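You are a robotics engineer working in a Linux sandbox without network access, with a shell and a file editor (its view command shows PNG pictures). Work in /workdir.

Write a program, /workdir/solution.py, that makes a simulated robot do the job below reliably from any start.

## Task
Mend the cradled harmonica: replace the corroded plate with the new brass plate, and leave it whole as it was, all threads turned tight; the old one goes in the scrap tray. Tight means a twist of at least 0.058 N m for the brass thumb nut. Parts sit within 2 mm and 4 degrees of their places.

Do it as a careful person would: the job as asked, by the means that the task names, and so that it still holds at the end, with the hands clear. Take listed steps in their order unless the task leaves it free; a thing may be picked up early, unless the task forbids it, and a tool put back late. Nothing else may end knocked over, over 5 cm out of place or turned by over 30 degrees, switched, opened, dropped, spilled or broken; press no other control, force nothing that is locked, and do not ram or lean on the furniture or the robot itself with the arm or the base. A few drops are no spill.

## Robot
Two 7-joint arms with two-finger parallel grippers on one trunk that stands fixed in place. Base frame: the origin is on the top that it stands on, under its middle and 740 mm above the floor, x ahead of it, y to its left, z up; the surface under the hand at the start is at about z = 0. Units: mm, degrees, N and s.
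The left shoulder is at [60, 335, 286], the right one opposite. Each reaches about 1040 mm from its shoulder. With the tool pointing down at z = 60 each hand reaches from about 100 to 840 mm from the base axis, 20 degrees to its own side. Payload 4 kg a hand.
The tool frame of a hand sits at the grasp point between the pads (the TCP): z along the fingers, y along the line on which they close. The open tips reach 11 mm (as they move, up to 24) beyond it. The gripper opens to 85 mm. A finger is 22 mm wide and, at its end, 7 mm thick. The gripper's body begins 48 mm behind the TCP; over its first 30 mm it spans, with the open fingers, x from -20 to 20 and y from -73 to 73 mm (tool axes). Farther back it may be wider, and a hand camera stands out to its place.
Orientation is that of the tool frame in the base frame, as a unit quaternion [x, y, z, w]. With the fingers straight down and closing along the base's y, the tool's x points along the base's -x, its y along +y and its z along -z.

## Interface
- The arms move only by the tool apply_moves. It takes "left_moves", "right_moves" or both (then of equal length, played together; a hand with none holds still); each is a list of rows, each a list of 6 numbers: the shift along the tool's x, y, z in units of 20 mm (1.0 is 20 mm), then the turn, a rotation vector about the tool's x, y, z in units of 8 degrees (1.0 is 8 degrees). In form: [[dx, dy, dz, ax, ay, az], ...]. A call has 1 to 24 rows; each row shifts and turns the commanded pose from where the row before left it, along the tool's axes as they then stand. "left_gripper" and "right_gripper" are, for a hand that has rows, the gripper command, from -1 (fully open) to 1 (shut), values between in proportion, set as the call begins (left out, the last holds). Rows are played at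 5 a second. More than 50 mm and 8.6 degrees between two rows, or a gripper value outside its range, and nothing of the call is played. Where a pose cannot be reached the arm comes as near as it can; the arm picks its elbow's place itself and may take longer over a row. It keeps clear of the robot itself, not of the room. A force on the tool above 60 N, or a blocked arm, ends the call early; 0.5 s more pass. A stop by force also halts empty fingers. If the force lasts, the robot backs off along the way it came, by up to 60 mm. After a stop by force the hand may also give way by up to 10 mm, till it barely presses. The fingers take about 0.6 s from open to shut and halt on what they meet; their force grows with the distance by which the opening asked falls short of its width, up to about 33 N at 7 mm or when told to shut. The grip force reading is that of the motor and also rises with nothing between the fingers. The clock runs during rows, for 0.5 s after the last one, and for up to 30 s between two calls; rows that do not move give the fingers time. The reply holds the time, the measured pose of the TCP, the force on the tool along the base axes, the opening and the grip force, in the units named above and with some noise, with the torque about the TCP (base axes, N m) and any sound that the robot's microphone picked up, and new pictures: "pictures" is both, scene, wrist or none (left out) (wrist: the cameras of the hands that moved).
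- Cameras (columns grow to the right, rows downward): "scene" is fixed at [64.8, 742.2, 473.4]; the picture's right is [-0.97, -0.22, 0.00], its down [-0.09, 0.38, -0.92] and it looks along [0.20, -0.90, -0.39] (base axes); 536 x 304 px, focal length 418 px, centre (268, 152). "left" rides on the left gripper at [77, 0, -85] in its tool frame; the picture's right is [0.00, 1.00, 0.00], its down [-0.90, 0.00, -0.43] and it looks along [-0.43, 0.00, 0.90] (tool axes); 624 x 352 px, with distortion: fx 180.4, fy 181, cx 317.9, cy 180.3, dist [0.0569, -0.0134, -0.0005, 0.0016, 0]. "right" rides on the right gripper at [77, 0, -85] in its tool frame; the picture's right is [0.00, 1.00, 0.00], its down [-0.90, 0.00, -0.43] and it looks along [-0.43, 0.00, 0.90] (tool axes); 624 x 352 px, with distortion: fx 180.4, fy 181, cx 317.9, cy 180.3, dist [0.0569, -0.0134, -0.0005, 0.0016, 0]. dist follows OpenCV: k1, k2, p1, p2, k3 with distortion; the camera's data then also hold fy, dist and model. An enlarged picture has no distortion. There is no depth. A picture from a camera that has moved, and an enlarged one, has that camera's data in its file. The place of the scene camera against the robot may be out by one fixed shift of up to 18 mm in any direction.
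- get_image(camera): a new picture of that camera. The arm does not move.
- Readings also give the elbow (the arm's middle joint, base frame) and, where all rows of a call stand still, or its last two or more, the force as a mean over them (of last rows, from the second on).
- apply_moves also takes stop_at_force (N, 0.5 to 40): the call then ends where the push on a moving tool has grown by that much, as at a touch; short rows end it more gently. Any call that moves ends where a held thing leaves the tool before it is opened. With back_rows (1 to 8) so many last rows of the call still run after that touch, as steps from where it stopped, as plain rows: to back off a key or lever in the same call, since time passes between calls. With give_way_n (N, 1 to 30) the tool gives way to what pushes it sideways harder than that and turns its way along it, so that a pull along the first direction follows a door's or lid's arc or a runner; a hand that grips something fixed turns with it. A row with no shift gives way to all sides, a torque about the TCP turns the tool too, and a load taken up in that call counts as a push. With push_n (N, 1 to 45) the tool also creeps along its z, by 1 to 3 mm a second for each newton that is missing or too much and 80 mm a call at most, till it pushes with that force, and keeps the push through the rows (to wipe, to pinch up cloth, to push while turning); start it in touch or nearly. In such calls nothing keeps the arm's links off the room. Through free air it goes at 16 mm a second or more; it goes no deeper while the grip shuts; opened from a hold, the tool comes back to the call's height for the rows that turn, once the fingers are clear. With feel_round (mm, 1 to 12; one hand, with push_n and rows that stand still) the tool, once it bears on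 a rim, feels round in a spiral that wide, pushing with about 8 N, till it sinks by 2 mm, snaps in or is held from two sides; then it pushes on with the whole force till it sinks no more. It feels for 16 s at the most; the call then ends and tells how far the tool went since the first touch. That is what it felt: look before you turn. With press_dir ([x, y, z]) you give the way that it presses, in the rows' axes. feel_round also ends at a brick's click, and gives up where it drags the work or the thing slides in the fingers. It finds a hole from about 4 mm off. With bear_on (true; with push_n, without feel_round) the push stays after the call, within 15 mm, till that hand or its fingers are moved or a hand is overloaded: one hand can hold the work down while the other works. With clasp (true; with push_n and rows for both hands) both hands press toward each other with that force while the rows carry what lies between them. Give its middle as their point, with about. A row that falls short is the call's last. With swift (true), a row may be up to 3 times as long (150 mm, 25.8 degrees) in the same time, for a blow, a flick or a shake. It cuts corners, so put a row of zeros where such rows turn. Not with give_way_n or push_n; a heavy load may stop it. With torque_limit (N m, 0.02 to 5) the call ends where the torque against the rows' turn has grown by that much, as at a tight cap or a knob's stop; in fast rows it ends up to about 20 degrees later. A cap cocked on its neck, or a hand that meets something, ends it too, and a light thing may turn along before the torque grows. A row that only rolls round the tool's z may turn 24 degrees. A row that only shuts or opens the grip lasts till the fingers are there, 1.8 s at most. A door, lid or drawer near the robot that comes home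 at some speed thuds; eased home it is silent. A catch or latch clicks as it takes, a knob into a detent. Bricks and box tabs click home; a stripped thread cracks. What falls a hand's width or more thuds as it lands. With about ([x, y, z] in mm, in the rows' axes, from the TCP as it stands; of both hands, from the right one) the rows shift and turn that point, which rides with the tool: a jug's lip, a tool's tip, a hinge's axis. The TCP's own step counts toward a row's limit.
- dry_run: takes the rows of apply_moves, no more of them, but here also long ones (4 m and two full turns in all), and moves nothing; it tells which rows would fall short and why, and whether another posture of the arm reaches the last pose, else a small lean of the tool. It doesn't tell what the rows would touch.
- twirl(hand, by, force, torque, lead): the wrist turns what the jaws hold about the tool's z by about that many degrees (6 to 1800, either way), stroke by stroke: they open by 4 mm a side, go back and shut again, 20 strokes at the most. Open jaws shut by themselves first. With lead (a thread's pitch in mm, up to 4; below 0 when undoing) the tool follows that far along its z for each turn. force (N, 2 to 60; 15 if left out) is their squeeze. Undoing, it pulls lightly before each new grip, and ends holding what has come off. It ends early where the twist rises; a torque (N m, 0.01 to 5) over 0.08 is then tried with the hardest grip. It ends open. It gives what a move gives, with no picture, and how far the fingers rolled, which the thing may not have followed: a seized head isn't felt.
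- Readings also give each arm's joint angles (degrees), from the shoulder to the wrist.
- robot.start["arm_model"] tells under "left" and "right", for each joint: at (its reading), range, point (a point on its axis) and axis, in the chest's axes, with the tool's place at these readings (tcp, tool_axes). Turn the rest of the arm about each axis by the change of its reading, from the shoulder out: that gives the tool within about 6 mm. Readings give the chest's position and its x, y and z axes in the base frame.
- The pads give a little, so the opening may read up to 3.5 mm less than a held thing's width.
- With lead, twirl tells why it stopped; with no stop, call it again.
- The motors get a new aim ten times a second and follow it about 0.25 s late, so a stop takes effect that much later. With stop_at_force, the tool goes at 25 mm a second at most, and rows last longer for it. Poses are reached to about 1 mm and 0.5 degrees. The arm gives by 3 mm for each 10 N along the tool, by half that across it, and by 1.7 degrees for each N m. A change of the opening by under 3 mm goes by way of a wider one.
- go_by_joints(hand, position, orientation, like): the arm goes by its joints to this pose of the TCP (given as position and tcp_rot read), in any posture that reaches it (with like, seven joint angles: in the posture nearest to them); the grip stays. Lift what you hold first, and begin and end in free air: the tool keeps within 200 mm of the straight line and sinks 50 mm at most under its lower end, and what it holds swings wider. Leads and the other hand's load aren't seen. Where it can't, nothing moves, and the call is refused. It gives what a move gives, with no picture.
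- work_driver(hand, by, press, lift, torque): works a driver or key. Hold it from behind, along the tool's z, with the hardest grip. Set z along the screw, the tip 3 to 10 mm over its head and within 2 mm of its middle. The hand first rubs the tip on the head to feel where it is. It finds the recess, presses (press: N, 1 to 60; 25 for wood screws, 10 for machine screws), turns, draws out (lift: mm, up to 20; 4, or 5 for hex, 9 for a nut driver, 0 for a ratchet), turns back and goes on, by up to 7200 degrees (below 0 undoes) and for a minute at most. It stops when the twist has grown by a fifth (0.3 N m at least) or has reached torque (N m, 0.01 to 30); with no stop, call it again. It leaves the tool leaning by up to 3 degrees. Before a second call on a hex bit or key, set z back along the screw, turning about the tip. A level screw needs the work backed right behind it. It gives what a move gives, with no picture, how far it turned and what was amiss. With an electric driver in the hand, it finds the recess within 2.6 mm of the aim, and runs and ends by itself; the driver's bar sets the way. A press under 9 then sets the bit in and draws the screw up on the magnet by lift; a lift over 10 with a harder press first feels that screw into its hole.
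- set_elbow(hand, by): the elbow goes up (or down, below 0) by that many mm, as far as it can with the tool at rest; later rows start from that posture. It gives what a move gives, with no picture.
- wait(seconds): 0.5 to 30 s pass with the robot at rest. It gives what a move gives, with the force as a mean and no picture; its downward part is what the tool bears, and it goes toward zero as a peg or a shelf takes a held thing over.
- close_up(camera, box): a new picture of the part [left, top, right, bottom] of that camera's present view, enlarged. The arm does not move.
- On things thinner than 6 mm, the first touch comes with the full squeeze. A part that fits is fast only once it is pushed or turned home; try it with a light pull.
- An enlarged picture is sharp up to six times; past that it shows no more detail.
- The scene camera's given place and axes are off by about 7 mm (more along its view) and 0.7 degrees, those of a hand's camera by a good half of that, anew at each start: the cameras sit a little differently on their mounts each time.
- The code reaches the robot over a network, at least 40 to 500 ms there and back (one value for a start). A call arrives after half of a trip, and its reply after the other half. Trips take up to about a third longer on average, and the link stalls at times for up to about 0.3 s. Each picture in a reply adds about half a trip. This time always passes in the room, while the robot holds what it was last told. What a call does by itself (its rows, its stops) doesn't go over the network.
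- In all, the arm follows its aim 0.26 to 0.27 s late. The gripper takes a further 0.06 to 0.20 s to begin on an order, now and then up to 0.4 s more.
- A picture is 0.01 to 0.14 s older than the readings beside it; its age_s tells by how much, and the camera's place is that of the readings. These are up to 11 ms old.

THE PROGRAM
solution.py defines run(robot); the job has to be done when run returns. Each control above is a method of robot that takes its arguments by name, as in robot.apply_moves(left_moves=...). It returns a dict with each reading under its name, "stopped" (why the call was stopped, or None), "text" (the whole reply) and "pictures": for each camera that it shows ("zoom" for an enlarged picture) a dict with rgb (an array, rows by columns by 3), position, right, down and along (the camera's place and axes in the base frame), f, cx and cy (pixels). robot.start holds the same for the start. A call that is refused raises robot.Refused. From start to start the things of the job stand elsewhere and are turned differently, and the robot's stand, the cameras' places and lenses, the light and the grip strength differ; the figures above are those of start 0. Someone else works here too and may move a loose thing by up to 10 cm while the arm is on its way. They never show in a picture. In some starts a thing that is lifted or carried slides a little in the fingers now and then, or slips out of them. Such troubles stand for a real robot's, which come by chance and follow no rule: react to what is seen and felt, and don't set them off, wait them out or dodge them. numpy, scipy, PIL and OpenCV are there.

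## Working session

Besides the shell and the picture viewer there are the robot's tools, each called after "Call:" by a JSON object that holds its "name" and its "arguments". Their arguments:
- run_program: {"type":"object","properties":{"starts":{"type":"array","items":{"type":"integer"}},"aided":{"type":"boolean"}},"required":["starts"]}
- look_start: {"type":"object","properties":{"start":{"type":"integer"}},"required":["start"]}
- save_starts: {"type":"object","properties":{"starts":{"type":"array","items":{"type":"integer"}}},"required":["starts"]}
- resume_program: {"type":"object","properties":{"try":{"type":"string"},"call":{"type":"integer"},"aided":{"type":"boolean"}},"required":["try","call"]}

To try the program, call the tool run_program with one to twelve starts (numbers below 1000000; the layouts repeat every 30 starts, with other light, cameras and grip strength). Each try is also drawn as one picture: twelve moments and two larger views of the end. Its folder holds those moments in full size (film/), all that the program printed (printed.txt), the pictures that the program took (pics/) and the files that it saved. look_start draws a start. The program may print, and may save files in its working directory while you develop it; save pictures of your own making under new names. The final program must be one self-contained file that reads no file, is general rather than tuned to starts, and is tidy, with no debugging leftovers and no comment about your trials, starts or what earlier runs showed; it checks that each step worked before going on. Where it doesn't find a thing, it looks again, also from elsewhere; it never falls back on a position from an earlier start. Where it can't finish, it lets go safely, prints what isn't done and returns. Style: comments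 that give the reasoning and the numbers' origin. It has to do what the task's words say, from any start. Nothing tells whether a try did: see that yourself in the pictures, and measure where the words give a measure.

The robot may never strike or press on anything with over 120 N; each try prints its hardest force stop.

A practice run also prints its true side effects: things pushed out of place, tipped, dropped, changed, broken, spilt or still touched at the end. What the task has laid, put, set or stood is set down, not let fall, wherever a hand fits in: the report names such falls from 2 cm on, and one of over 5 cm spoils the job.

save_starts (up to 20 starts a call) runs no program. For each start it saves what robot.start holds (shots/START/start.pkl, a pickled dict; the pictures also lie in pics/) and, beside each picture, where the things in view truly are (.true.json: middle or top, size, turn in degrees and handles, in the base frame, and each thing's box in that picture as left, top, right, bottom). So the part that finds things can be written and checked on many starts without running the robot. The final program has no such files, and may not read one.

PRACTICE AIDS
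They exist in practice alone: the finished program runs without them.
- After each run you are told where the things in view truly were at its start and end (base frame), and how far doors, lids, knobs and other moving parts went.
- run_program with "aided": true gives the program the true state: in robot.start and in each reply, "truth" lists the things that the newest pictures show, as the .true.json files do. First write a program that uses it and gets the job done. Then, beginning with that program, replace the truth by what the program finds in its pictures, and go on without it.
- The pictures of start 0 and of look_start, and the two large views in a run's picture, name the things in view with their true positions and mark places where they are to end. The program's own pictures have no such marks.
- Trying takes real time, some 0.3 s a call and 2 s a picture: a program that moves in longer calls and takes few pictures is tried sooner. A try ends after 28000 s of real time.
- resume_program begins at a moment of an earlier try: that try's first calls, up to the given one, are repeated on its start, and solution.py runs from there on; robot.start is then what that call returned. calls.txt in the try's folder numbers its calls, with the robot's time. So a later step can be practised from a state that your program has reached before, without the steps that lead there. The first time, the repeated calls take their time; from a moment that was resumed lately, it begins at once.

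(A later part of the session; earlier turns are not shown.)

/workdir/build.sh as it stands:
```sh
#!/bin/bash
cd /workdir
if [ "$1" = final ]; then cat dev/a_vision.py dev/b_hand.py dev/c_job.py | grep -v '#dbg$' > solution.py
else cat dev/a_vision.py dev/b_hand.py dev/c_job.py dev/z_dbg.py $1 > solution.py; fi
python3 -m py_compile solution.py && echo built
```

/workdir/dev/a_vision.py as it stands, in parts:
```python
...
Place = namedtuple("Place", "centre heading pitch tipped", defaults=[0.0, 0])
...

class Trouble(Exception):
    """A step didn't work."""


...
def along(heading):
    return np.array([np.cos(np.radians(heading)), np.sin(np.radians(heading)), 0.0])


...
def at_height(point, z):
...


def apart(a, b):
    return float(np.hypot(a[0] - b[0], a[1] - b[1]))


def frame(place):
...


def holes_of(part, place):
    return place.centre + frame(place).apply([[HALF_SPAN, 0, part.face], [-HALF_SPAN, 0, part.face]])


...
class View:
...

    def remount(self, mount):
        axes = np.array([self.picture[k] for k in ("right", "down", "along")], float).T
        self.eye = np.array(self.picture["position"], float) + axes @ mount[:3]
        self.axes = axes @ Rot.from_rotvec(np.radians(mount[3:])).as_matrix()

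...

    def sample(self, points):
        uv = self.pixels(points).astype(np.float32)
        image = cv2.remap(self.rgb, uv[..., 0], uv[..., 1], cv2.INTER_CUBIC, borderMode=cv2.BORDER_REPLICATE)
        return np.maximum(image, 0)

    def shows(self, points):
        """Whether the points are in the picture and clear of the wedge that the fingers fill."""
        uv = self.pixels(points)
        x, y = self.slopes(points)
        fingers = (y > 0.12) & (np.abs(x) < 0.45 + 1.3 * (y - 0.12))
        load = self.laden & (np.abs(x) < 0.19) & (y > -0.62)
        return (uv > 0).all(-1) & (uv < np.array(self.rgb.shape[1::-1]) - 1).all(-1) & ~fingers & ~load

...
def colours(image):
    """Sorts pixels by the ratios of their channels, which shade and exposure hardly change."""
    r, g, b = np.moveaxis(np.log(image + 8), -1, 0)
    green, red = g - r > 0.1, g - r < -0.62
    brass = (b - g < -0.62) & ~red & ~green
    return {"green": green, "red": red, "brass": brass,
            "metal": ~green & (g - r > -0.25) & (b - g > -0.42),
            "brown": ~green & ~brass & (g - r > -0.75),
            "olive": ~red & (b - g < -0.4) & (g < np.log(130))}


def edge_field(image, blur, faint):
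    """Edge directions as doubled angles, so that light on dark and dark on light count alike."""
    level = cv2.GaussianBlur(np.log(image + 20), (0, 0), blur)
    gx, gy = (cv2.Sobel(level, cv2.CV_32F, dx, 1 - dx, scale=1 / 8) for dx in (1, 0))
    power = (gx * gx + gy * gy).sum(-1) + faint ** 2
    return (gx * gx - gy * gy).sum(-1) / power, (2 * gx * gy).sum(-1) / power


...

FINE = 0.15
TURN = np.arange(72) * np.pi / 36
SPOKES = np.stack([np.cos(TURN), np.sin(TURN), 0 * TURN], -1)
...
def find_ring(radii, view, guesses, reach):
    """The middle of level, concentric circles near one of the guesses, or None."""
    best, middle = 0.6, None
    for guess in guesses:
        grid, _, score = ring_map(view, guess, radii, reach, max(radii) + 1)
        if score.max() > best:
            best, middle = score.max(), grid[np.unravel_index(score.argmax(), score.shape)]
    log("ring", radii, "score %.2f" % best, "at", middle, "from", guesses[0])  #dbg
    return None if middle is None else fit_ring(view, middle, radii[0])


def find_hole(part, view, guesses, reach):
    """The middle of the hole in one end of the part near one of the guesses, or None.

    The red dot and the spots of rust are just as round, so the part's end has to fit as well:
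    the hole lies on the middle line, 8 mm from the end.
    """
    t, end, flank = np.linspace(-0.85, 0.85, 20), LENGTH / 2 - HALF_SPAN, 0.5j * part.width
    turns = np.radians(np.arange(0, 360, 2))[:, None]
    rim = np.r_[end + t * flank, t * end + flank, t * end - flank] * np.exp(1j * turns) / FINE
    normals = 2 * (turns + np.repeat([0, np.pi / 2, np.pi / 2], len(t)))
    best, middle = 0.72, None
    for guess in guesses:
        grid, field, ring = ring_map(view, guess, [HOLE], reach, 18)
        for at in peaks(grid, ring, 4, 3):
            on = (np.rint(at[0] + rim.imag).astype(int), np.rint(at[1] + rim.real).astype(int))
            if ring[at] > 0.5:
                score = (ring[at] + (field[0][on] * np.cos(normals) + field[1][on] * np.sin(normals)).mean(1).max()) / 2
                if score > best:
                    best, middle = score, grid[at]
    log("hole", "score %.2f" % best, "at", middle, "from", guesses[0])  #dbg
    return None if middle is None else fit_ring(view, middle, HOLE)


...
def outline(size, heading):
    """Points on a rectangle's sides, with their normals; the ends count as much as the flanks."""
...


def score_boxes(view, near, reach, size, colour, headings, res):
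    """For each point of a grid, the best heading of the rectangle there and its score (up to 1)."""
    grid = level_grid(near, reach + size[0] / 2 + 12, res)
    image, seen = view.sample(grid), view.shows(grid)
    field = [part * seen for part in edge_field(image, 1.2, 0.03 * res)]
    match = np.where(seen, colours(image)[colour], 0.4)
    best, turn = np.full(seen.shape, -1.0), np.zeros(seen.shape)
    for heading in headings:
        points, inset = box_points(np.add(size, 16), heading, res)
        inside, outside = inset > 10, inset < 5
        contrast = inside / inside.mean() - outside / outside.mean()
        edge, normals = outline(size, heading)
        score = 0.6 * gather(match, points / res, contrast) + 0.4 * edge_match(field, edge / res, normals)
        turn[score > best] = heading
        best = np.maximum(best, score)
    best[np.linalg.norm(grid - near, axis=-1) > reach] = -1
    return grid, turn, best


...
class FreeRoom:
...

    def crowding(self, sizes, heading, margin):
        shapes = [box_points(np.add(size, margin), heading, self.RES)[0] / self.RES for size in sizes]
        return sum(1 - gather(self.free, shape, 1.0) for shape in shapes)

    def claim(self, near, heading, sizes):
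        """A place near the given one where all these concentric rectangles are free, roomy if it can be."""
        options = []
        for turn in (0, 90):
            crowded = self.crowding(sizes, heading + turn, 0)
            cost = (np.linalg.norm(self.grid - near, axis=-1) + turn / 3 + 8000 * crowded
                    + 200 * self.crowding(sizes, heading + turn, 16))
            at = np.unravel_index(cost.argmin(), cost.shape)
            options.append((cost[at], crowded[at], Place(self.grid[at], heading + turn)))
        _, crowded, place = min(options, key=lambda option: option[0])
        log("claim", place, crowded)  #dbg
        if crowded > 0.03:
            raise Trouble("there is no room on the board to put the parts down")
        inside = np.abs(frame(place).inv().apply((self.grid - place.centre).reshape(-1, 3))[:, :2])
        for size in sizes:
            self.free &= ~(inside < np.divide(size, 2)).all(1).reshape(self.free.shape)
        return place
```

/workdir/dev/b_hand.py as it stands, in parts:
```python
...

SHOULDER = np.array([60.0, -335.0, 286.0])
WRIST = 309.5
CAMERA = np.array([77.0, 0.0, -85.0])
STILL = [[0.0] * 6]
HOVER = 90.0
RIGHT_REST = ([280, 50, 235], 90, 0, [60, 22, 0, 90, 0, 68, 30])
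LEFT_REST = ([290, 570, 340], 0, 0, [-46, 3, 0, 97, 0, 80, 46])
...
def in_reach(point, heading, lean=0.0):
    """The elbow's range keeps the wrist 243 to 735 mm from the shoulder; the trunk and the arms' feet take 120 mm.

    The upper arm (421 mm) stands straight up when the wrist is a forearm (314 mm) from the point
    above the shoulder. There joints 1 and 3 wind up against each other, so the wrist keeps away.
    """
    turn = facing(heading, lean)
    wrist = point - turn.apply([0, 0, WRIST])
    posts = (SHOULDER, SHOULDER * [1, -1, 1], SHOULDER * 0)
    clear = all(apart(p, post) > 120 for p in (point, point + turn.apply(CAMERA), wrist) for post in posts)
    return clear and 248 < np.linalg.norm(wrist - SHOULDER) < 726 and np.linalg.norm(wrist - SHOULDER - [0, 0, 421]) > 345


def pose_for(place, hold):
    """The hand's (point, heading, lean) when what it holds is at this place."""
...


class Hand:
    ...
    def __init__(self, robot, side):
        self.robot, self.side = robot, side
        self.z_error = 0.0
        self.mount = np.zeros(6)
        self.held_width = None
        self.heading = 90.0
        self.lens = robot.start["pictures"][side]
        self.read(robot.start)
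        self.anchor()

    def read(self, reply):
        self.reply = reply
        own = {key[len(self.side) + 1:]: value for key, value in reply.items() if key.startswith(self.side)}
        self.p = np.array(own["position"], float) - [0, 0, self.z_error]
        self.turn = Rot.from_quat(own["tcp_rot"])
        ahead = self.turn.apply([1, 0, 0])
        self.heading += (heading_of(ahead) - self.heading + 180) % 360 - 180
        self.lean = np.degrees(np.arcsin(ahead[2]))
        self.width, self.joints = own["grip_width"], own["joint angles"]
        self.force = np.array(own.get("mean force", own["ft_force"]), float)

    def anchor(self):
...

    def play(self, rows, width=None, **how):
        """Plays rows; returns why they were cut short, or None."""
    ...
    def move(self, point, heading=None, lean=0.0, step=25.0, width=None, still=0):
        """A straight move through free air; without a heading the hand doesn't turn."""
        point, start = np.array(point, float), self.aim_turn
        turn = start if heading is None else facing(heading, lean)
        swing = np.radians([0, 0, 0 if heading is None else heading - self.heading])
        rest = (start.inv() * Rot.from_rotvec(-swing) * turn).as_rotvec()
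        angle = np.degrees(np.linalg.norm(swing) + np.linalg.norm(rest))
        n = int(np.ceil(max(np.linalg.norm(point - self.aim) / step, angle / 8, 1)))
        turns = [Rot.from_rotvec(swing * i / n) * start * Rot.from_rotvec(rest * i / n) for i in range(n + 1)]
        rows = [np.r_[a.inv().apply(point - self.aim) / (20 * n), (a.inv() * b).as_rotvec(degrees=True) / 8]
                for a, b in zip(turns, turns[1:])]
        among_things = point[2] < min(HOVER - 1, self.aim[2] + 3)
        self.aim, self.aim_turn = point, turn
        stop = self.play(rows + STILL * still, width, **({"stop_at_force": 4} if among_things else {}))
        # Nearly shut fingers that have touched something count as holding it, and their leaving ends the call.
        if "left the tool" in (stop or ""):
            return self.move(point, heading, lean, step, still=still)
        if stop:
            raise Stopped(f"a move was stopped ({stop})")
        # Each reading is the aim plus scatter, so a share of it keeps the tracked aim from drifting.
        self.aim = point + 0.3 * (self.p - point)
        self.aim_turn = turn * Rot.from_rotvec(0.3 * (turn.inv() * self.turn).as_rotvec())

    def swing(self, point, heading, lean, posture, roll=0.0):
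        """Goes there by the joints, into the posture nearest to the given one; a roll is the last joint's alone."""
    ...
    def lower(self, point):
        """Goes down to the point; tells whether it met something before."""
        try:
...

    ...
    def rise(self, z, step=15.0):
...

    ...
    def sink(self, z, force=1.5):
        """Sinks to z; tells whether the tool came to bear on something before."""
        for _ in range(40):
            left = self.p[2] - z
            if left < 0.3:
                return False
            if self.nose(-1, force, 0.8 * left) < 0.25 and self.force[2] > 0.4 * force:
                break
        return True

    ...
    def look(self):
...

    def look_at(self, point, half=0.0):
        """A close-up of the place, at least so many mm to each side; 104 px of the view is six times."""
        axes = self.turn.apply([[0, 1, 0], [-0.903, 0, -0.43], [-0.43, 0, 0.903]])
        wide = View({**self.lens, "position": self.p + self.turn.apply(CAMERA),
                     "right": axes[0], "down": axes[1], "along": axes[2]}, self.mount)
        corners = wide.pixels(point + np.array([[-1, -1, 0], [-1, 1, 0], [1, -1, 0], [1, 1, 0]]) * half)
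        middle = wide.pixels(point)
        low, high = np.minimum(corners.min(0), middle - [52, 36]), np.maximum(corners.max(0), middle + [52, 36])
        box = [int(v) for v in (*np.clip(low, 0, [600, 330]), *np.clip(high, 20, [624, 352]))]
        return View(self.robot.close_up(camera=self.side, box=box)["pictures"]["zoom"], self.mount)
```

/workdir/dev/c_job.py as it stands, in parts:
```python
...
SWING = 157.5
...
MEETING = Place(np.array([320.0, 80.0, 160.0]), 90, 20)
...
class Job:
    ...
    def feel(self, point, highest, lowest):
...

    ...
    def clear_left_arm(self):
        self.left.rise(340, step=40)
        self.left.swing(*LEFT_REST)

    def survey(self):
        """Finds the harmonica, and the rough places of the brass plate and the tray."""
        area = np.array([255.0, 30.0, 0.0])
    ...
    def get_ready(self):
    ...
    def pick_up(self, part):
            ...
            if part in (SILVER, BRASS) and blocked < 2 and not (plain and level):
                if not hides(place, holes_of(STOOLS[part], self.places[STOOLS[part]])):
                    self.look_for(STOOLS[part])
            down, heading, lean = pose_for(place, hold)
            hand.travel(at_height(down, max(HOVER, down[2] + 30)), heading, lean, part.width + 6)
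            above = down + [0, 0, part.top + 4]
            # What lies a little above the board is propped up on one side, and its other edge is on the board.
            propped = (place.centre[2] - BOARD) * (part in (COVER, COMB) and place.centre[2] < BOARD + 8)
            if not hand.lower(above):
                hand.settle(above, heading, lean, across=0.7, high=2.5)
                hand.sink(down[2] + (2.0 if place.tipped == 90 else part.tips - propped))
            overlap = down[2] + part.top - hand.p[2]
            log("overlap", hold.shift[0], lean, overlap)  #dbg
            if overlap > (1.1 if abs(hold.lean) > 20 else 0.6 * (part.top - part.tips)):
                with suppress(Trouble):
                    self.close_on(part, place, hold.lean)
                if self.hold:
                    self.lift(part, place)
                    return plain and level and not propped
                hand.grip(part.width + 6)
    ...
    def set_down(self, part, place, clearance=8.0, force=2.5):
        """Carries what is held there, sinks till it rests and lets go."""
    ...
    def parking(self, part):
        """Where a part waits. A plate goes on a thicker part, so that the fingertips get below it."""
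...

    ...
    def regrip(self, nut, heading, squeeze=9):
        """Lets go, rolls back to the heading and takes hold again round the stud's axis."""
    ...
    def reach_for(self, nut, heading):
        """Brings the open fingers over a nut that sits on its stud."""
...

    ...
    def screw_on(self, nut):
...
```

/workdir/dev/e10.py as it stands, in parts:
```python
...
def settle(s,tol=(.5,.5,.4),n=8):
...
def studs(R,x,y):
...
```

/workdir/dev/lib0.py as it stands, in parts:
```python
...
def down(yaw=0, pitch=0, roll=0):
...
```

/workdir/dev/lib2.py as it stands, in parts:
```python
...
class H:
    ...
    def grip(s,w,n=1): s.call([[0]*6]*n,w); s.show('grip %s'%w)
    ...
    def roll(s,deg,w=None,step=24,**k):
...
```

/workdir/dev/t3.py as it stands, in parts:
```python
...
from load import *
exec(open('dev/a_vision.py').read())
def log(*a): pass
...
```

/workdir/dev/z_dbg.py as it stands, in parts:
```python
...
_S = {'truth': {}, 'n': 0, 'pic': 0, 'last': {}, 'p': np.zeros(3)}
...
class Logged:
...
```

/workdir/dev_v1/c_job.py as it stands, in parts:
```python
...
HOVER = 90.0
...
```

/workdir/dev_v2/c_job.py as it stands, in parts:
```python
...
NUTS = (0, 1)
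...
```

```bash
cd /workdir; for s in 64 66; do echo == $s; grep -E "torque grew|^twirl|^felt|^TRUE.*brasn \[21[678], (16.|2.), 4" runs/055_start$s/log.txt | tail -14 | sed -E 's/\| (brasp|lowec|silvp|topc|woodc|corrp|repab|scrat)[^|]*//g; s/J \[[^]]*\]//' | cut -c1-250; done
```

```text
== 64
felt True 8.6
  #590 t1037 n14 {'torque': 0.06} p [217.5  21.5  72.3] h-34.7 F [ 0.  -0.5 -0.2] T [-0.05, -0.04, 0.0] w 12.9 g 11.6  ['stopped in row 13 (right hand): the torque grew by the amount asked; the commanded pose is now the measured one']
TRUE brasn [217, 22, 47] y-58 t0 z[41, 52] 
twirl {'stopped': 'the twist at the wrist rose to the torque asked for', 'clock': 1058.8, 'fingers rolled': 11.0, 'strokes': 2} 153.04
TRUE brasn [217, 21, 47] y-91 t0 z[41, 52] 
felt True 52.2
  #743 t1343 n14 {'torque': 0.06} p [218.  166.1  72.1] h-40.1 F [-0.5  1.4  0.4] T [-0.03, 0.04, -0.03] w 13.1 g 11.8  ['stopped in row 14 (right hand): the torque grew by the amount asked; the commanded pose is now the measured one']
TRUE brasn [217, 20, 47] y-91 t1 z[41, 52] | brasn [218, 166, 47] y-18 t1 z[41, 52] 
twirl {'stopped': 'the twist at the wrist rose to the torque asked for', 'clock': 1363.0, 'fingers rolled': 11.0, 'strokes': 2} 153.65
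TRUE brasn [217, 166, 47] y-48 t0 z[41, 52] | brasn [217, 20, 47] y-90 t0 z[41, 52] 
felt True 52.3
== 66
felt True 8.6
  #493 t1023 n14 {'torque': 0.06} p [216.8  20.   72.3] h-35.5 F [0.7 0.6 0.8] T [-0.01, -0.01, -0.04] w 12.5 g 15.9  ['stopped in row 13 (right hand): the torque grew by the amount asked; the commanded pose is now the measured one']
TRUE brasn [216, 21, 47] y-58 t1 z[41, 52] 
twirl {'stopped': 'the twist at the wrist rose to the torque asked for', 'clock': 1064.5, 'fingers rolled': 311.0, 'strokes': 4} 49.181
TRUE brasn [217, 21, 47] y-104 t0 z[41, 52] 
twirl {'stopped': 'the twist at the wrist rose to the torque asked for', 'clock': 1077.2, 'fingers rolled': 1.0, 'strokes': 2} 45.644
TRUE brasn [217, 21, 47] y-110 t0 z[41, 52]
felt True 52.2
  #567 t1252 n14 {'torque': 0.06} p [216.  166.1  71.9] h-44.4 F [0.3 1.4 0. ] T [-0.01, -0.03, -0.03] w 12.9 g 14.0  ['stopped in row 14 (right hand): the torque grew by the amount asked; the commanded pose is now the measured one']
TRUE brasn [216, 166, 47] y-67 t2 z[41, 52] | brasn [217, 20, 47] y-110 t2 z[41, 52] 
twirl {'stopped': 'the twist at the wrist rose to the torque asked for', 'clock': 1271.3, 'fingers rolled': 2.0, 'strokes': 2} 161.358
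TRUE brasn [217, 166, 47] y-86 t0 z[41, 52] | brasn [217, 20, 47] y-110 t0 z[41, 52] 
felt True 52.0
```

```bash
cd /workdir; python3 - <<'EOF'
def edit(p, pairs):
    s=open(p).read()
    for a,b in pairs:
        assert s.count(a)==1,(s.count(a),a)
        s=s.replace(a,b)
    open(p,'w').write(s)
edit('dev/c_job.py', [
('''            if not hand.lower(above):
                hand.settle(above, heading, lean, across=0.7, high=2.5)
                hand.sink(down[2] + (2.0 if place.tipped == 90 else part.tips - propped))
''','''            # The holes don't show a roll about the long axis; at 20 degrees one edge lies 5 mm lower.
            deeper = max(propped, 5 * (blocked > 0 and part not in NUTS))
            if not hand.lower(above):
                hand.settle(above, heading, lean, across=0.7, high=2.5)
                hand.sink(down[2] + (2.0 if place.tipped == 90 else part.tips - deeper))
'''),
('''            left.swing(*LEFT_REST)
        self.set_down(part, self.parking(part), 16)
''','''            left.swing(*LEFT_REST)
        hand.move(*pose_for(Place(at_height(MEETING.centre, part.carry + 12), MEETING.heading), self.hold))
        self.set_down(part, self.parking(part), 16)
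''')])
EOF
cat > dev/x15.py <<'EOF'

def run(robot):
    robot = Logged(robot)
    job = Job(robot); hand = job.hand
    job.get_ready()
    def yaw(nut):
        hand.look()
        n = min([x for x in _S['truth'] if 'nut' in x['name']], key=lambda x: apart(x['centre'], job.studs[NUTS.index(nut)]))
        c = [x for x in _S['truth'] if 'top cover' in x['name']][0]
        return n['yaw'] - c['yaw']
    for nut in NUTS:
        job.reach_for(nut, 90 - SWING)
        job.regrip(nut, 90 - SWING, 0)
        hand.roll(-2 * SWING); hand.grip(22); hand.rise(HOVER)
        job.screw_on(nut)
        job.reach_for(nut, 120)
        job.regrip(nut, 120, 0)
        out = []
        for _ in range(9):
            ts = []
            for _ in range(5):
                hand.play(STILL); ts.append(hand.reply['right_torque'][2])
            out.append('%.3f@%d' % (np.mean(ts), yaw(nut)))
            hand.play([[0, 0, 0, 0, 0, 0.1]] * 2)
        print(nut.name, 'g', hand.reply['right_grasp_force'], ' '.join(out))
        hand.grip(22); hand.rise(HOVER)
EOF
./build.sh dev/x15.py
```

```text
built
```

Call:
{"name": "run_program", "arguments": {"starts": [64,66], "aided": true}}

```text
start 64: the program crashed; ended at 224 s after 163 calls; force stops 0; side effects: harp nut1 is still touched; picture: runs/059_start64/film.png
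truly, at the start (base frame, mm): brass plate middle [212.0, -120.0, 18.0], turned -90.0 degrees; wooden comb middle [217.0, 95.0, 33.0], turned -90.0 degrees; top cover middle [217.0, 95.0, 43.0], turned -90.0 degrees; harp scrap top [317.0, -115.0, 13.0], turned -90.0 degrees; harmonica leaflet middle [503.0, -17.0, 133.0], turned -87.0 degrees; red plug middle [459.0, 468.0, 6.0], turned -90.0 degrees; scrap tray middle [317.0, -115.0, 19.0], turned -90.0 degrees; red plug middle [459.0, 514.0, 6.0], turned -90.0 degrees; repair board middle [262.0, 95.0, 13.0], turned -90.0 degrees; red patch lead middle [362.0, 492.0, 3.0]; blue plug middle [459.0, -278.0, 6.0], turned -90.0 degrees; blue plug middle [459.0, -324.0, 6.0], turned -90.0 degrees; blue patch lead middle [362.0, -301.0, 3.0]; trackball ball middle [222.0, -296.0, 31.0], turned 90.0 degrees
truly, at the end (base frame, mm): brass plate middle [212.0, -120.0, 18.0], turned -90.0 degrees; wooden comb middle [217.0, 94.0, 33.0], turned -90.0 degrees; silver plate middle [217.0, 94.0, 39.0], turned -90.0 degrees; top cover middle [217.0, 94.0, 43.0], turned -90.0 degrees; brass thumb nut middle [217.0, 21.0, 47.0], turned -91.0 degrees; corroded plate middle [217.0, 94.0, 28.0], turned -90.0 degrees; harp scrap top [317.0, -115.0, 13.0], turned -90.0 degrees; lower cover middle [217.0, 94.0, 34.0], turned -90.0 degrees; repair board middle [262.0, 95.0, 13.0], turned -90.0 degrees; scrap tray middle [317.0, -115.0, 19.0], turned -90.0 degrees; harmonica leaflet middle [503.0, -17.0, 133.0], turned -87.0 degrees; red t-shirt middle [347.0, 683.0, 48.0]; trackball ball middle [222.0, -296.0, 31.0], turned 90.0 degrees; small white dish middle [222.0, -296.0, 10.0], turned -90.0 degrees; white tub middle [325.0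, 675.0, 43.0], turned -90.0 degrees; red patch lead middle [362.0, 492.0, 3.0]
left nut g 23.9 -0.020@-43 -0.032@-43 -0.004@-43 0.008@-43 0.014@-44 0.020@-44 0.032@-45 0.034@-47 0.054@-48
Traceback (most recent call last):
  File "solution.py", line 1516, in run
    job.regrip(nut, 90 - SWING, 0)
    ~~~~~~~~~~^^^^^^^^^^^^^^^^^^^^
  File "solution.py", line 1301, in regrip
    hand.settle(point, heading, askew=1.5)
    ~~~~~~~~~~~^^^^^^^^^^^^^^^^^^^^^^^^^^^
  File "solution.py", line 547, in settle
    self.move(point, heading, lean, step=4)
    ~~~~~~~~~^^^^^^^^^^^^^^^^^^^^^^^^^^^^^^
  File "solution.py", line 512, in move
    raise Stopped(f"a move was stopped ({stop})")
<run_path>.Stopped: a move was stopped (stopped in row 5 (right hand): the force on the tool changed by as much as was asked; the commanded pose now lies on the row's line, as far along as the tool got)

start 66: the program crashed; ended at 253 s after 159 calls; force stops 0; side effects: harp nut1 is still touched; picture: runs/059_start66/film.png
truly, at the start (base frame, mm): brass plate middle [212.0, -120.0, 18.0], turned -90.0 degrees; wooden comb middle [217.0, 95.0, 33.0], turned -90.0 degrees; top cover middle [217.0, 95.0, 43.0], turned -90.0 degrees; corroded plate middle [217.0, 95.0, 28.0], turned -90.0 degrees; harp scrap top [317.0, -115.0, 13.0], turned -90.0 degrees; harmonica leaflet middle [512.0, 150.0, 133.0], turned -88.0 degrees; scrap tray middle [317.0, -115.0, 19.0], turned -90.0 degrees; blue plug middle [459.0, -278.0, 6.0], turned -90.0 degrees; blue patch lead middle [362.0, -301.0, 3.0]; blue plug middle [459.0, -323.0, 6.0], turned -90.0 degrees; red plug middle [459.0, 469.0, 6.0], turned -90.0 degrees; red plug middle [459.0, 514.0, 6.0], turned -90.0 degrees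; red patch lead middle [362.0, 492.0, 3.0]; trackball ball middle [196.0, -287.0, 31.0], turned 83.0 degrees; small white dish middle [196.0, -287.0, 10.0], turned -97.0 degrees; repair board middle [262.0, 95.0, 13.0], turned -90.0 degrees
truly, at the end (base frame, mm): brass plate middle [212.0, -120.0, 18.0], turned -90.0 degrees; wooden comb middle [217.0, 94.0, 33.0], turned -90.0 degrees; silver plate middle [217.0, 94.0, 39.0], turned -90.0 degrees; top cover middle [217.0, 94.0, 43.0], turned -90.0 degrees; brass thumb nut middle [217.0, 167.0, 47.0], turned -140.0 degrees; brass thumb nut middle [217.0, 21.0, 47.0], turned -91.0 degrees; corroded plate middle [217.0, 94.0, 28.0], turned -90.0 degrees; harp scrap top [317.0, -115.0, 13.0], turned -90.0 degrees; lower cover middle [217.0, 94.0, 34.0], turned -90.0 degrees; repair board middle [262.0, 95.0, 13.0], turned -90.0 degrees; scrap tray middle [317.0, -115.0, 19.0], turned -90.0 degrees; trackball ball middle [196.0, -287.0, 31.0], turned 83.0 degrees; small white dish middle [196.0, -287.0, 10.0], turned -97.0 degrees; red t-shirt middle [347.0, 683.0, 48.0]; harmonica leaflet middle [512.0, 150.0, 133.0], turned -88.0 degrees; white tub middle [325.0, 675.0, 43.0], turned -90.0 degrees
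left nut g 27.2 -0.016@-45 -0.004@-44 -0.014@-44 0.004@-45 0.036@-45 0.028@-46 0.040@-46 0.036@-47 0.036@-48
Traceback (most recent call last):
  File "solution.py", line 1516, in run
    job.regrip(nut, 90 - SWING, 0)
    ~~~~~~~~~~^^^^^^^^^^^^^^^^^^^^
  File "solution.py", line 1301, in regrip
    hand.settle(point, heading, askew=1.5)
    ~~~~~~~~~~~^^^^^^^^^^^^^^^^^^^^^^^^^^^
  File "solution.py", line 547, in settle
    self.move(point, heading, lean, step=4)
    ~~~~~~~~~^^^^^^^^^^^^^^^^^^^^^^^^^^^^^^
  File "solution.py", line 512, in move
    raise Stopped(f"a move was stopped ({stop})")
<run_path>.Stopped: a move was stopped (stopped in row 5 (right hand): the force on the tool changed by as much as was asked; the commanded pose now lies on the row's line, as far along as the tool got)
```

```bash
cd /workdir; tail -9 runs/059_start64/log.txt | cut -c1-200;  tail -4 runs/059_start66/log.txt | cut -c1-200; grep -E "torque grew|^twirl|^felt|^TRUE" runs/059_start64/log.txt | sed -E 's/\| (brasp|lowec|silvp|topc|woodc|corrp|repab|scrat)[^|]*//g; s/J \[[^]]*\]//' | cut -c1-170
```

```text
  #156 t212 n2 {'right_': 0.48} p [216.3 167.1  74.4] h105.6 F [ 0.   0.1 -0.1] T [-0.01, -0.02, 0.01] w 22.4 g 0.0 J [88, 44, 26, 89, -23, 51, 52] 
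  #157 t213 n2  p [216.2 167.7  90.7] h105.6 F [-0.1  0.2  0. ] T [0.0, 0.0, 0.01] w 22.4 g 0.1 J [89, 43, 27, 88, -23, 53, 52] 
  #158 t216 n11  p [175.8 -68.1  91.3] h80.2 F [-1.   0.2 -0.3] T [0.04, 0.02, 0.02] w 22.4 g 0.0 J [94, 22, 36, 134, -27, 30, 44] 
  #159 close_up [303, 0, 407, 112]
ring (2.25, 6.6) score 0.95 at [215.77  20.65  53.2 ] from [216.67  21.1   53.2 ]
  #160 t219 n7  p [174.  -69.1  90.9] h-67.8 F [0.1 0.1 0.1] T [-0.03, 0.01, 0.02] w 22.4 g 0.1 J [119, 42, 80, 134, -55, 52, -69] 
  #161 t220 n5 {'right_': 0.48} p [199.4  19.4  89.3] h-74.8 F [-0.2  0.5 -0.8] T [-0.01, -0.02, 0.0] w 22.4 g 0.0 J [112, 44, 67, 118, -51, 54, -90] 
  #162 t222 n2 {'right_': 0.51} p [199.1  20.1  89.4] h-67.6 F [-0.1  0.  -0.1] T [-0.02, 0.02, 0.01] w 21.2 g 0.0 J [111, 43, 66, 118, -50, 53, -84] 
  #163 t224 n5 {'stop_a': 4} p [201.3  21.   76.5] h-71.3 F [ 0.1 -1.2  1. ] T [0.0, -0.06, -0.02] w 21.2 g 0.1 J [110, 44, 64, 118, -53, 52, -86] ["stopped in row 5 (right hand): the force on the too
  #156 t247 n7  p [174.5 -68.9  89.7] h-67.6 F [ 0.1  0.9 -0.2] T [0.03, 0.03, -0.01] w 21.8 g 0.0 J [119, 42, 80, 135, -56, 52, -68] 
  #157 t249 n5 {'right_': 0.48} p [198.5  20.7  90.2] h-74.5 F [-0.5 -0.1 -0.3] T [0.01, -0.01, -0.01] w 22.5 g 0.1 J [112, 44, 67, 118, -52, 55, -90] 
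  #158 t251 n2 {'right_': 0.51} p [198.3  20.1  89.9] h-67.8 F [0.6 0.5 1.2] T [-0.03, 0.01, 0.02] w 21.2 g 0.1 J [111, 43, 66, 118, -50, 54, -84] 
  #159 t253 n5 {'stop_a': 4} p [202.1  20.6  76.3] h-71.3 F [ 0.3 -1.5  0.9] T [-0.02, -0.02, -0.04] w 21.2 g 0.1 J [110, 44, 65, 119, -53, 52, -85] ["stopped in row 5 (right hand): the force on the t
felt True 8.5
  #74 t118 n14 {'torque': 0.06} p [215.7 166.9  73. ] h228.7 F [0.1 0.5 0.8] T [0.0, 0.02, 0.07] w 12.8 g 11.7  ['stopped in row 2 (right hand): the torque grew by the am
TRUE brasn [216, 167, 47] y-109 t1 z[41, 52] | brasn [217, 21, 47] y-90 t1 z[41, 52] 
twirl {'stopped': 'the twist at the wrist rose to the torque asked for', 'clock': 136.1, 'fingers rolled': 2.0, 'strokes': 2} 157.74
TRUE brasn [217, 167, 47] y-133 t0 z[41, 52] | brasn [217, 21, 47] y-90 t0 z[41, 52] 
felt True 52.1
```

```bash
cd /workdir; python3 - <<'EOF'
p='dev/x15.py'; s=open(p).read()
a=s.index("        job.regrip(nut, 120, 0)"); b=s.index("        print(nut.name")
s=s[:a]+'''        out = ['start %d' % yaw(nut)]
        for limit in (0.04, 0.06, 0.06, 0.08, 0.1, 0.13, 0.16):
            job.regrip(nut, 120, 0)
            hand.play(STILL * 5); h0 = hand.heading
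            stop = hand.play([[0, 0, 0, 0, 0, 0.08]] * 24, torque_limit=limit); hand.anchor()
            h1 = hand.heading
            hand.grip(21)
            out.append('| %.2f: %s hand %.1f nut %d' % (limit, 'stop' if stop else 'FREE', h0 - h1, yaw(nut)))
'''+s[b:]
open(p,'w').write(s)
EOF
./build.sh dev/x15.py
```

```text
built
```

Call:
{"name": "run_program", "arguments": {"starts": [64,66], "aided": true}}

```text
start 64: the simulator could not run this start; take another

start 66: the simulator could not run this start; take another
```

```bash
cd /workdir; ls runs | tail -3; ls runs/060_start64 2>/dev/null; tail -5 runs/060_start64/log.txt 2>/dev/null | cut -c1-200; cat runs/060_start6*/printed.txt 2>/dev/null; df -h . | tail -1; free -m | head -2
```

```text
059_start66
060_start64
060_start66
log.txt
pics
printed.txt
solution.py
  #240 get_image 
  #241 t386 n1 {'stop_a': 4} p [215.9  20.8  73.3] h120.0 F [0.7 0.2 0.6] T [0.03, 0.02, -0.01] w 21.2 g 0.0 J [75, 30, 13, 117, -12, 33, 66] 
  #242 t387 n1 {'stop_a': 4} p [216.   20.8  73.2] h120.0 F [ 0.7 -0.4  0.7] T [-0.02, -0.01, -0.02] w 21.2 g 0.1 J [75, 30, 13, 117, -12, 33, 66] 
  #243 t388 n2 {'right_': 1.0} p [216.   21.   73.5] h119.9 F [0.  0.4 0.4] T [0.01, -0.02, 0.02] w 13.3 g 23.5 J [76, 30, 13, 117, -12, 33, 65] 
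  #244 t390 n5  p [216.   21.   73.5] h120.0 F [0.4 0.6 0.5] T [0.03, -0.01, -0.07] w 13.3 g 23.0 J [76, 30, 13, 117, -12, 33, 65] 
left nut g 0.1 start -45 | 0.04: stop hand 5.3 nut -45 | 0.06: stop hand 6.0 nut -45 | 0.06: stop hand 6.4 nut -45 | 0.08: stop hand 7.8 nut -45 | 0.10: stop hand 8.5 nut -46 | 0.13: stop hand 11.8 nut -48 | 0.16: FREE hand 15.0 nut -51
left nut g 0.0 start -46 | 0.04: stop hand 6.1 nut -46 | 0.06: stop hand 7.3 nut -46 | 0.06: stop hand 7.6 nut -46 | 0.08: stop hand 8.3 nut -46 | 0.10: stop hand 9.6 nut -47 | 0.13: stop hand 12.0 nut -48 | 0.16: FREE hand 14.8 nut -51
/dev/vda        252G  1.9G   80G   3% /
               total        used        free      shared  buff/cache   available
Mem:            3984         261        3768          13         157        3723
```

```bash
cd /workdir; for s in 64 66; do echo == $s; grep -E "n24|^twirl|^felt" runs/060_start$s/log.txt | sed -E 's/J \[[^]]*\]//' | cut -c1-170 | tail -6; tail -2 runs/060_start$s/log.txt | cut -c1-160; ls -la --time-style=full-iso runs/060_start$s | tail -4; done
```

```text
== 64
twirl {'stopped': 'the twist at the wrist rose to the torque asked for', 'clock': 317.1, 'fingers rolled': 18.0, 'strokes': 2} 160.19
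felt True 51.8
  #219 t358 n24 {'torque': 0.04} p [216.4  20.5  72.8] h117.1 F [1.  1.  1.1] T [-0.01, -0.02, 0.01] w 12.9 g 23.7  ['stopped in row 6 (right hand): the torque grew by th
  #225 t366 n24 {'torque': 0.06} p [216.4  20.7  72.9] h116.2 F [ 0.2 -0.2 -0.1] T [0.02, 0.01, -0.04] w 13.0 g 23.8  ['stopped in row 7 (right hand): the torque grew by 
  #232 t375 n24 {'torque': 0.06} p [216.4  21.1  72.4] h116.4 F [-0.4  0.2 -0.5] T [-0.01, 0.02, 0.08] w 13.4 g 24.1  ['stopped in row 7 (right hand): the torque grew by 
  #238 t384 n24 {'torque': 0.08} p [216.8  21.5  72.3] h115.3 F [-0.7 -1.1  0. ] T [-0.04, 0.02, -0.04] w 12.4 g 24.4  ['stopped in row 9 (right hand): the torque grew by
  #243 t388 n2 {'right_': 1.0} p [216.   21.   73.5] h119.9 F [0.  0.4 0.4] T [0.01, -0.02, 0.02] w 13.3 g 23.5 J [76, 30, 13, 117, -12, 33, 65] 
  #244 t390 n5  p [216.   21.   73.5] h120.0 F [0.4 0.6 0.5] T [0.03, -0.01, -0.07] w 13.3 g 23.0 J [76, 30, 13, 117, -12, 33, 65] 
-rw-r--r--   1 agent agent 35688 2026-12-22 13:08:36.327692929 +0000 log.txt
drwxr-xr-x   2 agent agent  4096 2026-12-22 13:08:29.889559134 +0000 pics
-rw-r--r--   1 agent agent   237 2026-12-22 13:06:38.371698226 +0000 printed.txt
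-rw-r--r--   1 agent agent 76620 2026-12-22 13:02:44.144781025 +0000 solution.py
== 66
  #132 t257 n24 {'torque': 0.16} p [217.4 167.   73.1] h105.1 F [ 0.1 -1.5  2.4] T [-0.03, 0.01, 0.08] w 13.2 g 27.0  
twirl {'stopped': 'the twist at the wrist rose to the torque asked for', 'clock': 327.1, 'fingers rolled': 11.0, 'strokes': 2} 154.707
felt True 52.2
  #179 t361 n24 {'torque': 0.04} p [217.4  19.8  72.6] h111.6 F [ 0.  -0.6  0.3] T [-0.03, -0.03, -0.03] w 13.2 g 26.7  ['stopped in row 14 (right hand): the torque grew 
  #185 t372 n24 {'torque': 0.06} p [218.   19.8  72.3] h110.5 F [-0.1 -0.4  0.4] T [-0.01, -0.01, 0.08] w 12.8 g 26.5  ['stopped in row 16 (right hand): the torque grew b
  #192 t385 n24 {'torque': 0.06} p [216.9  20.   72.9] h110.4 F [-1.  -0.7 -0.4] T [0.01, 0.01, 0.0] w 13.2 g 27.0  ['stopped in row 16 (right hand): the torque grew by t
  #196 t391 n2 {'right_': 1.0} p [216.9  20.   72.7] h120.0 F [0.4 0.3 0. ] T [-0.02, 0.03, -0.05] w 13.6 g 26.5 J [81, 31, 22, 117, -20, 34, 74] 
  #197 t392 n5  p [216.9  20.   72.7] h120.0 F [0.3 0.4 0. ] T [-0.02, -0.01, -0.02] w 13.6 g 26.9 J [81, 31, 22, 117, -20, 34, 74] 
-rw-r--r--   1 agent agent 28482 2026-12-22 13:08:37.335692884 +0000 log.txt
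drwxr-xr-x   2 agent agent  4096 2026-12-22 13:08:34.228247531 +0000 pics
-rw-r--r--   1 agent agent   237 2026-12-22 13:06:45.575697903 +0000 printed.txt
-rw-r--r--   1 agent agent 76620 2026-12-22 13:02:42.999549130 +0000 solution.py
```

```bash
cd /workdir; cp -r dev dev_v8; cat > ed.py <<'EOF'
def edit(p, pairs):
    s = open(p).read()
    for a, b in pairs:
        assert s.count(a) == 1, (s.count(a), a)
        s = s.replace(a, b)
    open(p, 'w').write(s)
EOF
python3 - <<'EOF'
from ed import edit
p='dev/a_vision.py'; s=open(p).read()
head='''"""Mends the cradled harmonica.

The harmonica is a stack on two studs: lower cover, corroded plate, comb, silver plate, top cover and two thumb
nuts. The stack is taken off down to the corroded plate, which goes into the scrap tray, and is built up again on
the brass plate, each part the same way up and the same way round as before.

The holes leave half a millimetre round the studs, which is less than the error of the camera or of the arm. So the
camera's mount is fitted first, studs and holes are measured with the same camera, and the last millimetres are done
by feel. The right hand does the work; the left one helps only to turn over a part that has fallen on its back.

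Lengths are in mm and angles in degrees, in the base frame. A heading is the direction in the table's plane in which
the tool's x, and so the camera's side of the hand, points; for a long part it is the direction of its red dot.
"""
from collections import namedtuple
from contextlib import suppress
from functools import partial
from itertools import islice, product

import cv2
import numpy as np
from scipy.optimize import least_squares
from scipy.spatial.transform import Rotation as Rot

# ---------------------------------------------------------------- the things

# Sizes and heights, measured on the things themselves. Where they stand is always found by looking.
BOARD = 9.0                 # the top of the repair board, which lies loose and slides at about 3 N
RAIL = 17.0                 # the top of the rails that the new plate lies on
LENGTH = 162.0              # of the plates, the comb and the cover
HALF_SPAN = 73.0            # from their middle to a hole, and from the harmonica's middle to a stud
HOLE = 2.55                 # the holes' radius
STUD_TIP = 47.5
STUD_RINGS = (1.0, 2.0)     # the radii of a stud's chamfered tip and of its shank
NUT_HEIGHT = 11.0
NUT_SEAT = 41.2             # a nut's foot when it bears on the cover
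NUT_FREE = 45.4             # a nut's foot where the thread ends
NUT_RINGS = (2.25, 6.6)     # the radii of a nut's hole and of its barrel
BOSS_RING = (4.2,)          # the radius of the boss under the barrel
TRAY = (200.0, 70.0)

# seat:  the height of the part's underside in the whole harmonica.
# face:  the height of the holes' rims above the underside; top: that of the highest point.
# tips:  the height of the fingertips above the underside. They are chamfered by 2.5 mm, so they have to get below
#        a thin plate to grip it, yet not so far that they take an equally wide part under it along.
# carry: the underside's height on the way: 5 mm over the studs, more for the plates that pass over a waiting nut.
Part = namedtuple("Part", "name width seat face top tips colour carry", defaults=[STUD_TIP + 5])
COVER = Part("top cover", 28, 40.2, 1.0, 5.8, 0.6, "metal")
SILVER = Part("silver plate", 30, 38.4, 1.8, 1.8, -3.8, "metal")
COMB = Part("comb", 28, 28.4, 10.0, 10.0, 2.5, "brown")
OLD = Part("corroded plate", 30, 26.6, 1.8, 1.8, -1.7, "olive", 57.0)
BRASS = Part("brass plate", 30, 26.6, 1.8, 1.8, -3.5, "brass", 57.0)
NUTS = [Part(f"{side} nut", 13.2, NUT_SEAT, NUT_HEIGHT, NUT_HEIGHT, 4.2, "brass") for side in ("left", "right")]

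# centre: the middle of the underside. tipped: 180 for a part on its back, 90 for a nut on its side.
Place = namedtuple("Place", "centre heading pitch tipped", defaults=[0.0, 0])
# How a part lies in the hand: the TCP in the part's axes, and the tool's lean against the part.
Hold = namedtuple("Hold", "shift lean")
'''
s=head+s[s.index("\n\nclass Trouble"):]
open(p,'w').write(s)
edit(p,[
('''def apart(a, b):
''','''def apart(a, b):
    """The distance in the table's plane."""
'''),
('''def holes_of(part, place):
''','''def holes_of(part, place):
    """The middles of the two holes, first the one at the red dot."""
'''),
('''        """Whether the points are in the picture and clear of the wedge that the fingers fill."""''',
 '''        """Whether the points are in the picture, and clear of the fingers' wedge and of a held part's strip."""'''),
('''    def remount(self, mount):
''','''    def remount(self, mount):
        """The mount's error is a shift and a rotation vector, both in the camera's axes."""
'''),
('''    def sample(self, points):
''','''    def sample(self, points):
        """The colours at these points. A level grid of points gives a true-to-scale plan of what is that high."""
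'''),
('''    """Sorts pixels by the ratios of their channels, which shade and exposure hardly change."""''',
 '''    """Sorts pixels by the ratios of their channels, which shade and exposure hardly change.

    The limits lie between the materials' ratios. The kinds may overlap: each has only to stand out from the board.
    """'''),
('''    """Edge directions as doubled angles, so that light on dark and dark on light count alike."""''',
 '''    """Edge directions as doubled angles, so that light on dark and dark on light count alike.

    Slopes well above faint all count as 1, so a glint weighs no more than a dull edge, and grain next to nothing.
    """'''),
('''FINE = 0.15
''','''FINE = 0.15  # mm a pixel: what a sixfold close-up resolves from 150 mm away
'''),
('''    """The middle of level, concentric circles near one of the guesses, or None."""''',
 '''    """The middle of level, concentric circles near one of the guesses, or None. A clean circle scores 1, chance 0."""'''),
('''    the hole lies on the middle line, 8 mm from the end.
''','''    the hole lies on the middle line, 8 mm from the end. A circle alone scores 0.5, with the end 1.
'''),
('''                score = (ring[at] + (field[0][on] * np.cos(normals) + field[1][on] * np.sin(normals)).mean(1).max()) / 2
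''','''                ends = (field[0][on] * np.cos(normals) + field[1][on] * np.sin(normals)).mean(1)
                score = (ring[at] + ends.max()) / 2
'''),
('''    """For each point of a grid, the best heading of the rectangle there and its score (up to 1)."""''',
 '''    """For each point of a grid, the best heading of the rectangle there and its score (up to 1).

    The score is for the colour inside against that in a band round it, and for edges along the outline.
    What the picture doesn't show counts as undecided.
    """'''),
('''    def crowding(self, sizes, heading, margin):
''','''    def crowding(self, sizes, heading, margin):
        """For each point, the share of the rectangles there that isn't bare board."""
'''),
('''            crowded = self.crowding(sizes, heading + turn, 0)
''','''            # The cost is in mm of way: a hundredth of the area taken weighs as much as 80 mm.
            crowded = self.crowding(sizes, heading + turn, 0)
'''),
])
edit('dev/b_hand.py',[
('''SHOULDER = np.array([60.0, -335.0, 286.0])
WRIST = 309.5
CAMERA = np.array([77.0, 0.0, -85.0])
STILL = [[0.0] * 6]
HOVER = 90.0
''','''# From the robot's description and its arm model.
SHOULDER = np.array([60.0, -335.0, 286.0])
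WRIST = 309.5  # behind the TCP
CAMERA = np.array([77.0, 0.0, -85.0])
CAMERA_AXES = [[0, 1, 0], [-0.903, 0, -0.43], [-0.43, 0, 0.903]]
STILL = [[0.0] * 6]
HOVER = 90.0  # the TCP's height at which the fingertips clear the nuts on the harmonica by 13 mm
# (point, heading, lean, joints) in free air: the right wrist in the middle of its ranges, the left arm out of the way.
'''),
('''    return clear and 248 < np.linalg.norm(wrist - SHOULDER) < 726 and np.linalg.norm(wrist - SHOULDER - [0, 0, 421]) > 345
''','''    arm = wrist - SHOULDER
    return clear and 248 < np.linalg.norm(arm) < 726 and np.linalg.norm(arm - [0, 0, 421]) > 345
'''),
('''    def read(self, reply):
''','''    def read(self, reply):
        """Takes the readings from a reply. The heading is counted on past a full turn, as the wrist winds."""
'''),
('''        among_things = point[2] < min(HOVER - 1, self.aim[2] + 3)
''','''        # Down among the things, a move ends at a touch, before it can shove the board.
        among_things = point[2] < min(HOVER - 1, self.aim[2] + 3)
'''),
('''        self.held_width = None
        self.heading = 90.0''','''        self.held_width = None  # while it is set, each reply is checked for a slip
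        self.heading = 90.0'''),
('''        axes = self.turn.apply([[0, 1, 0], [-0.903, 0, -0.43], [-0.43, 0, 0.903]])''','''        axes = self.turn.apply(CAMERA_AXES)'''),
('''        """Sinks to z; tells whether the tool came to bear on something before."""''',
 '''        """Sinks to z; tells whether the tool came to bear on something before. 1.5 N is well above the noise."""'''),
])
EOF
grep -n "carry" dev_v3/c_job.py dev_v4/a_vision.py dev_v5/a_vision.py | head -5; awk 'length>120 && !/#dbg$/ {print FILENAME": "FNR": "length}' dev/a_vision.py dev/b_hand.py dev/c_job.py; python3 -m pyflakes --version
```

```text
dev_v3/c_job.py:275:        """Straight up till clear of the studs, then level at carrying height."""
dev/c_job.py: 95: 122
dev/c_job.py: 130: 121
dev/c_job.py: 144: 127
dev/c_job.py: 202: 122
dev/c_job.py: 203: 129
dev/c_job.py: 531: 127
dev/c_job.py: 542: 128
dev/c_job.py: 578: 128
dev/c_job.py: 579: 128
python3.13: No module named pyflakes
```

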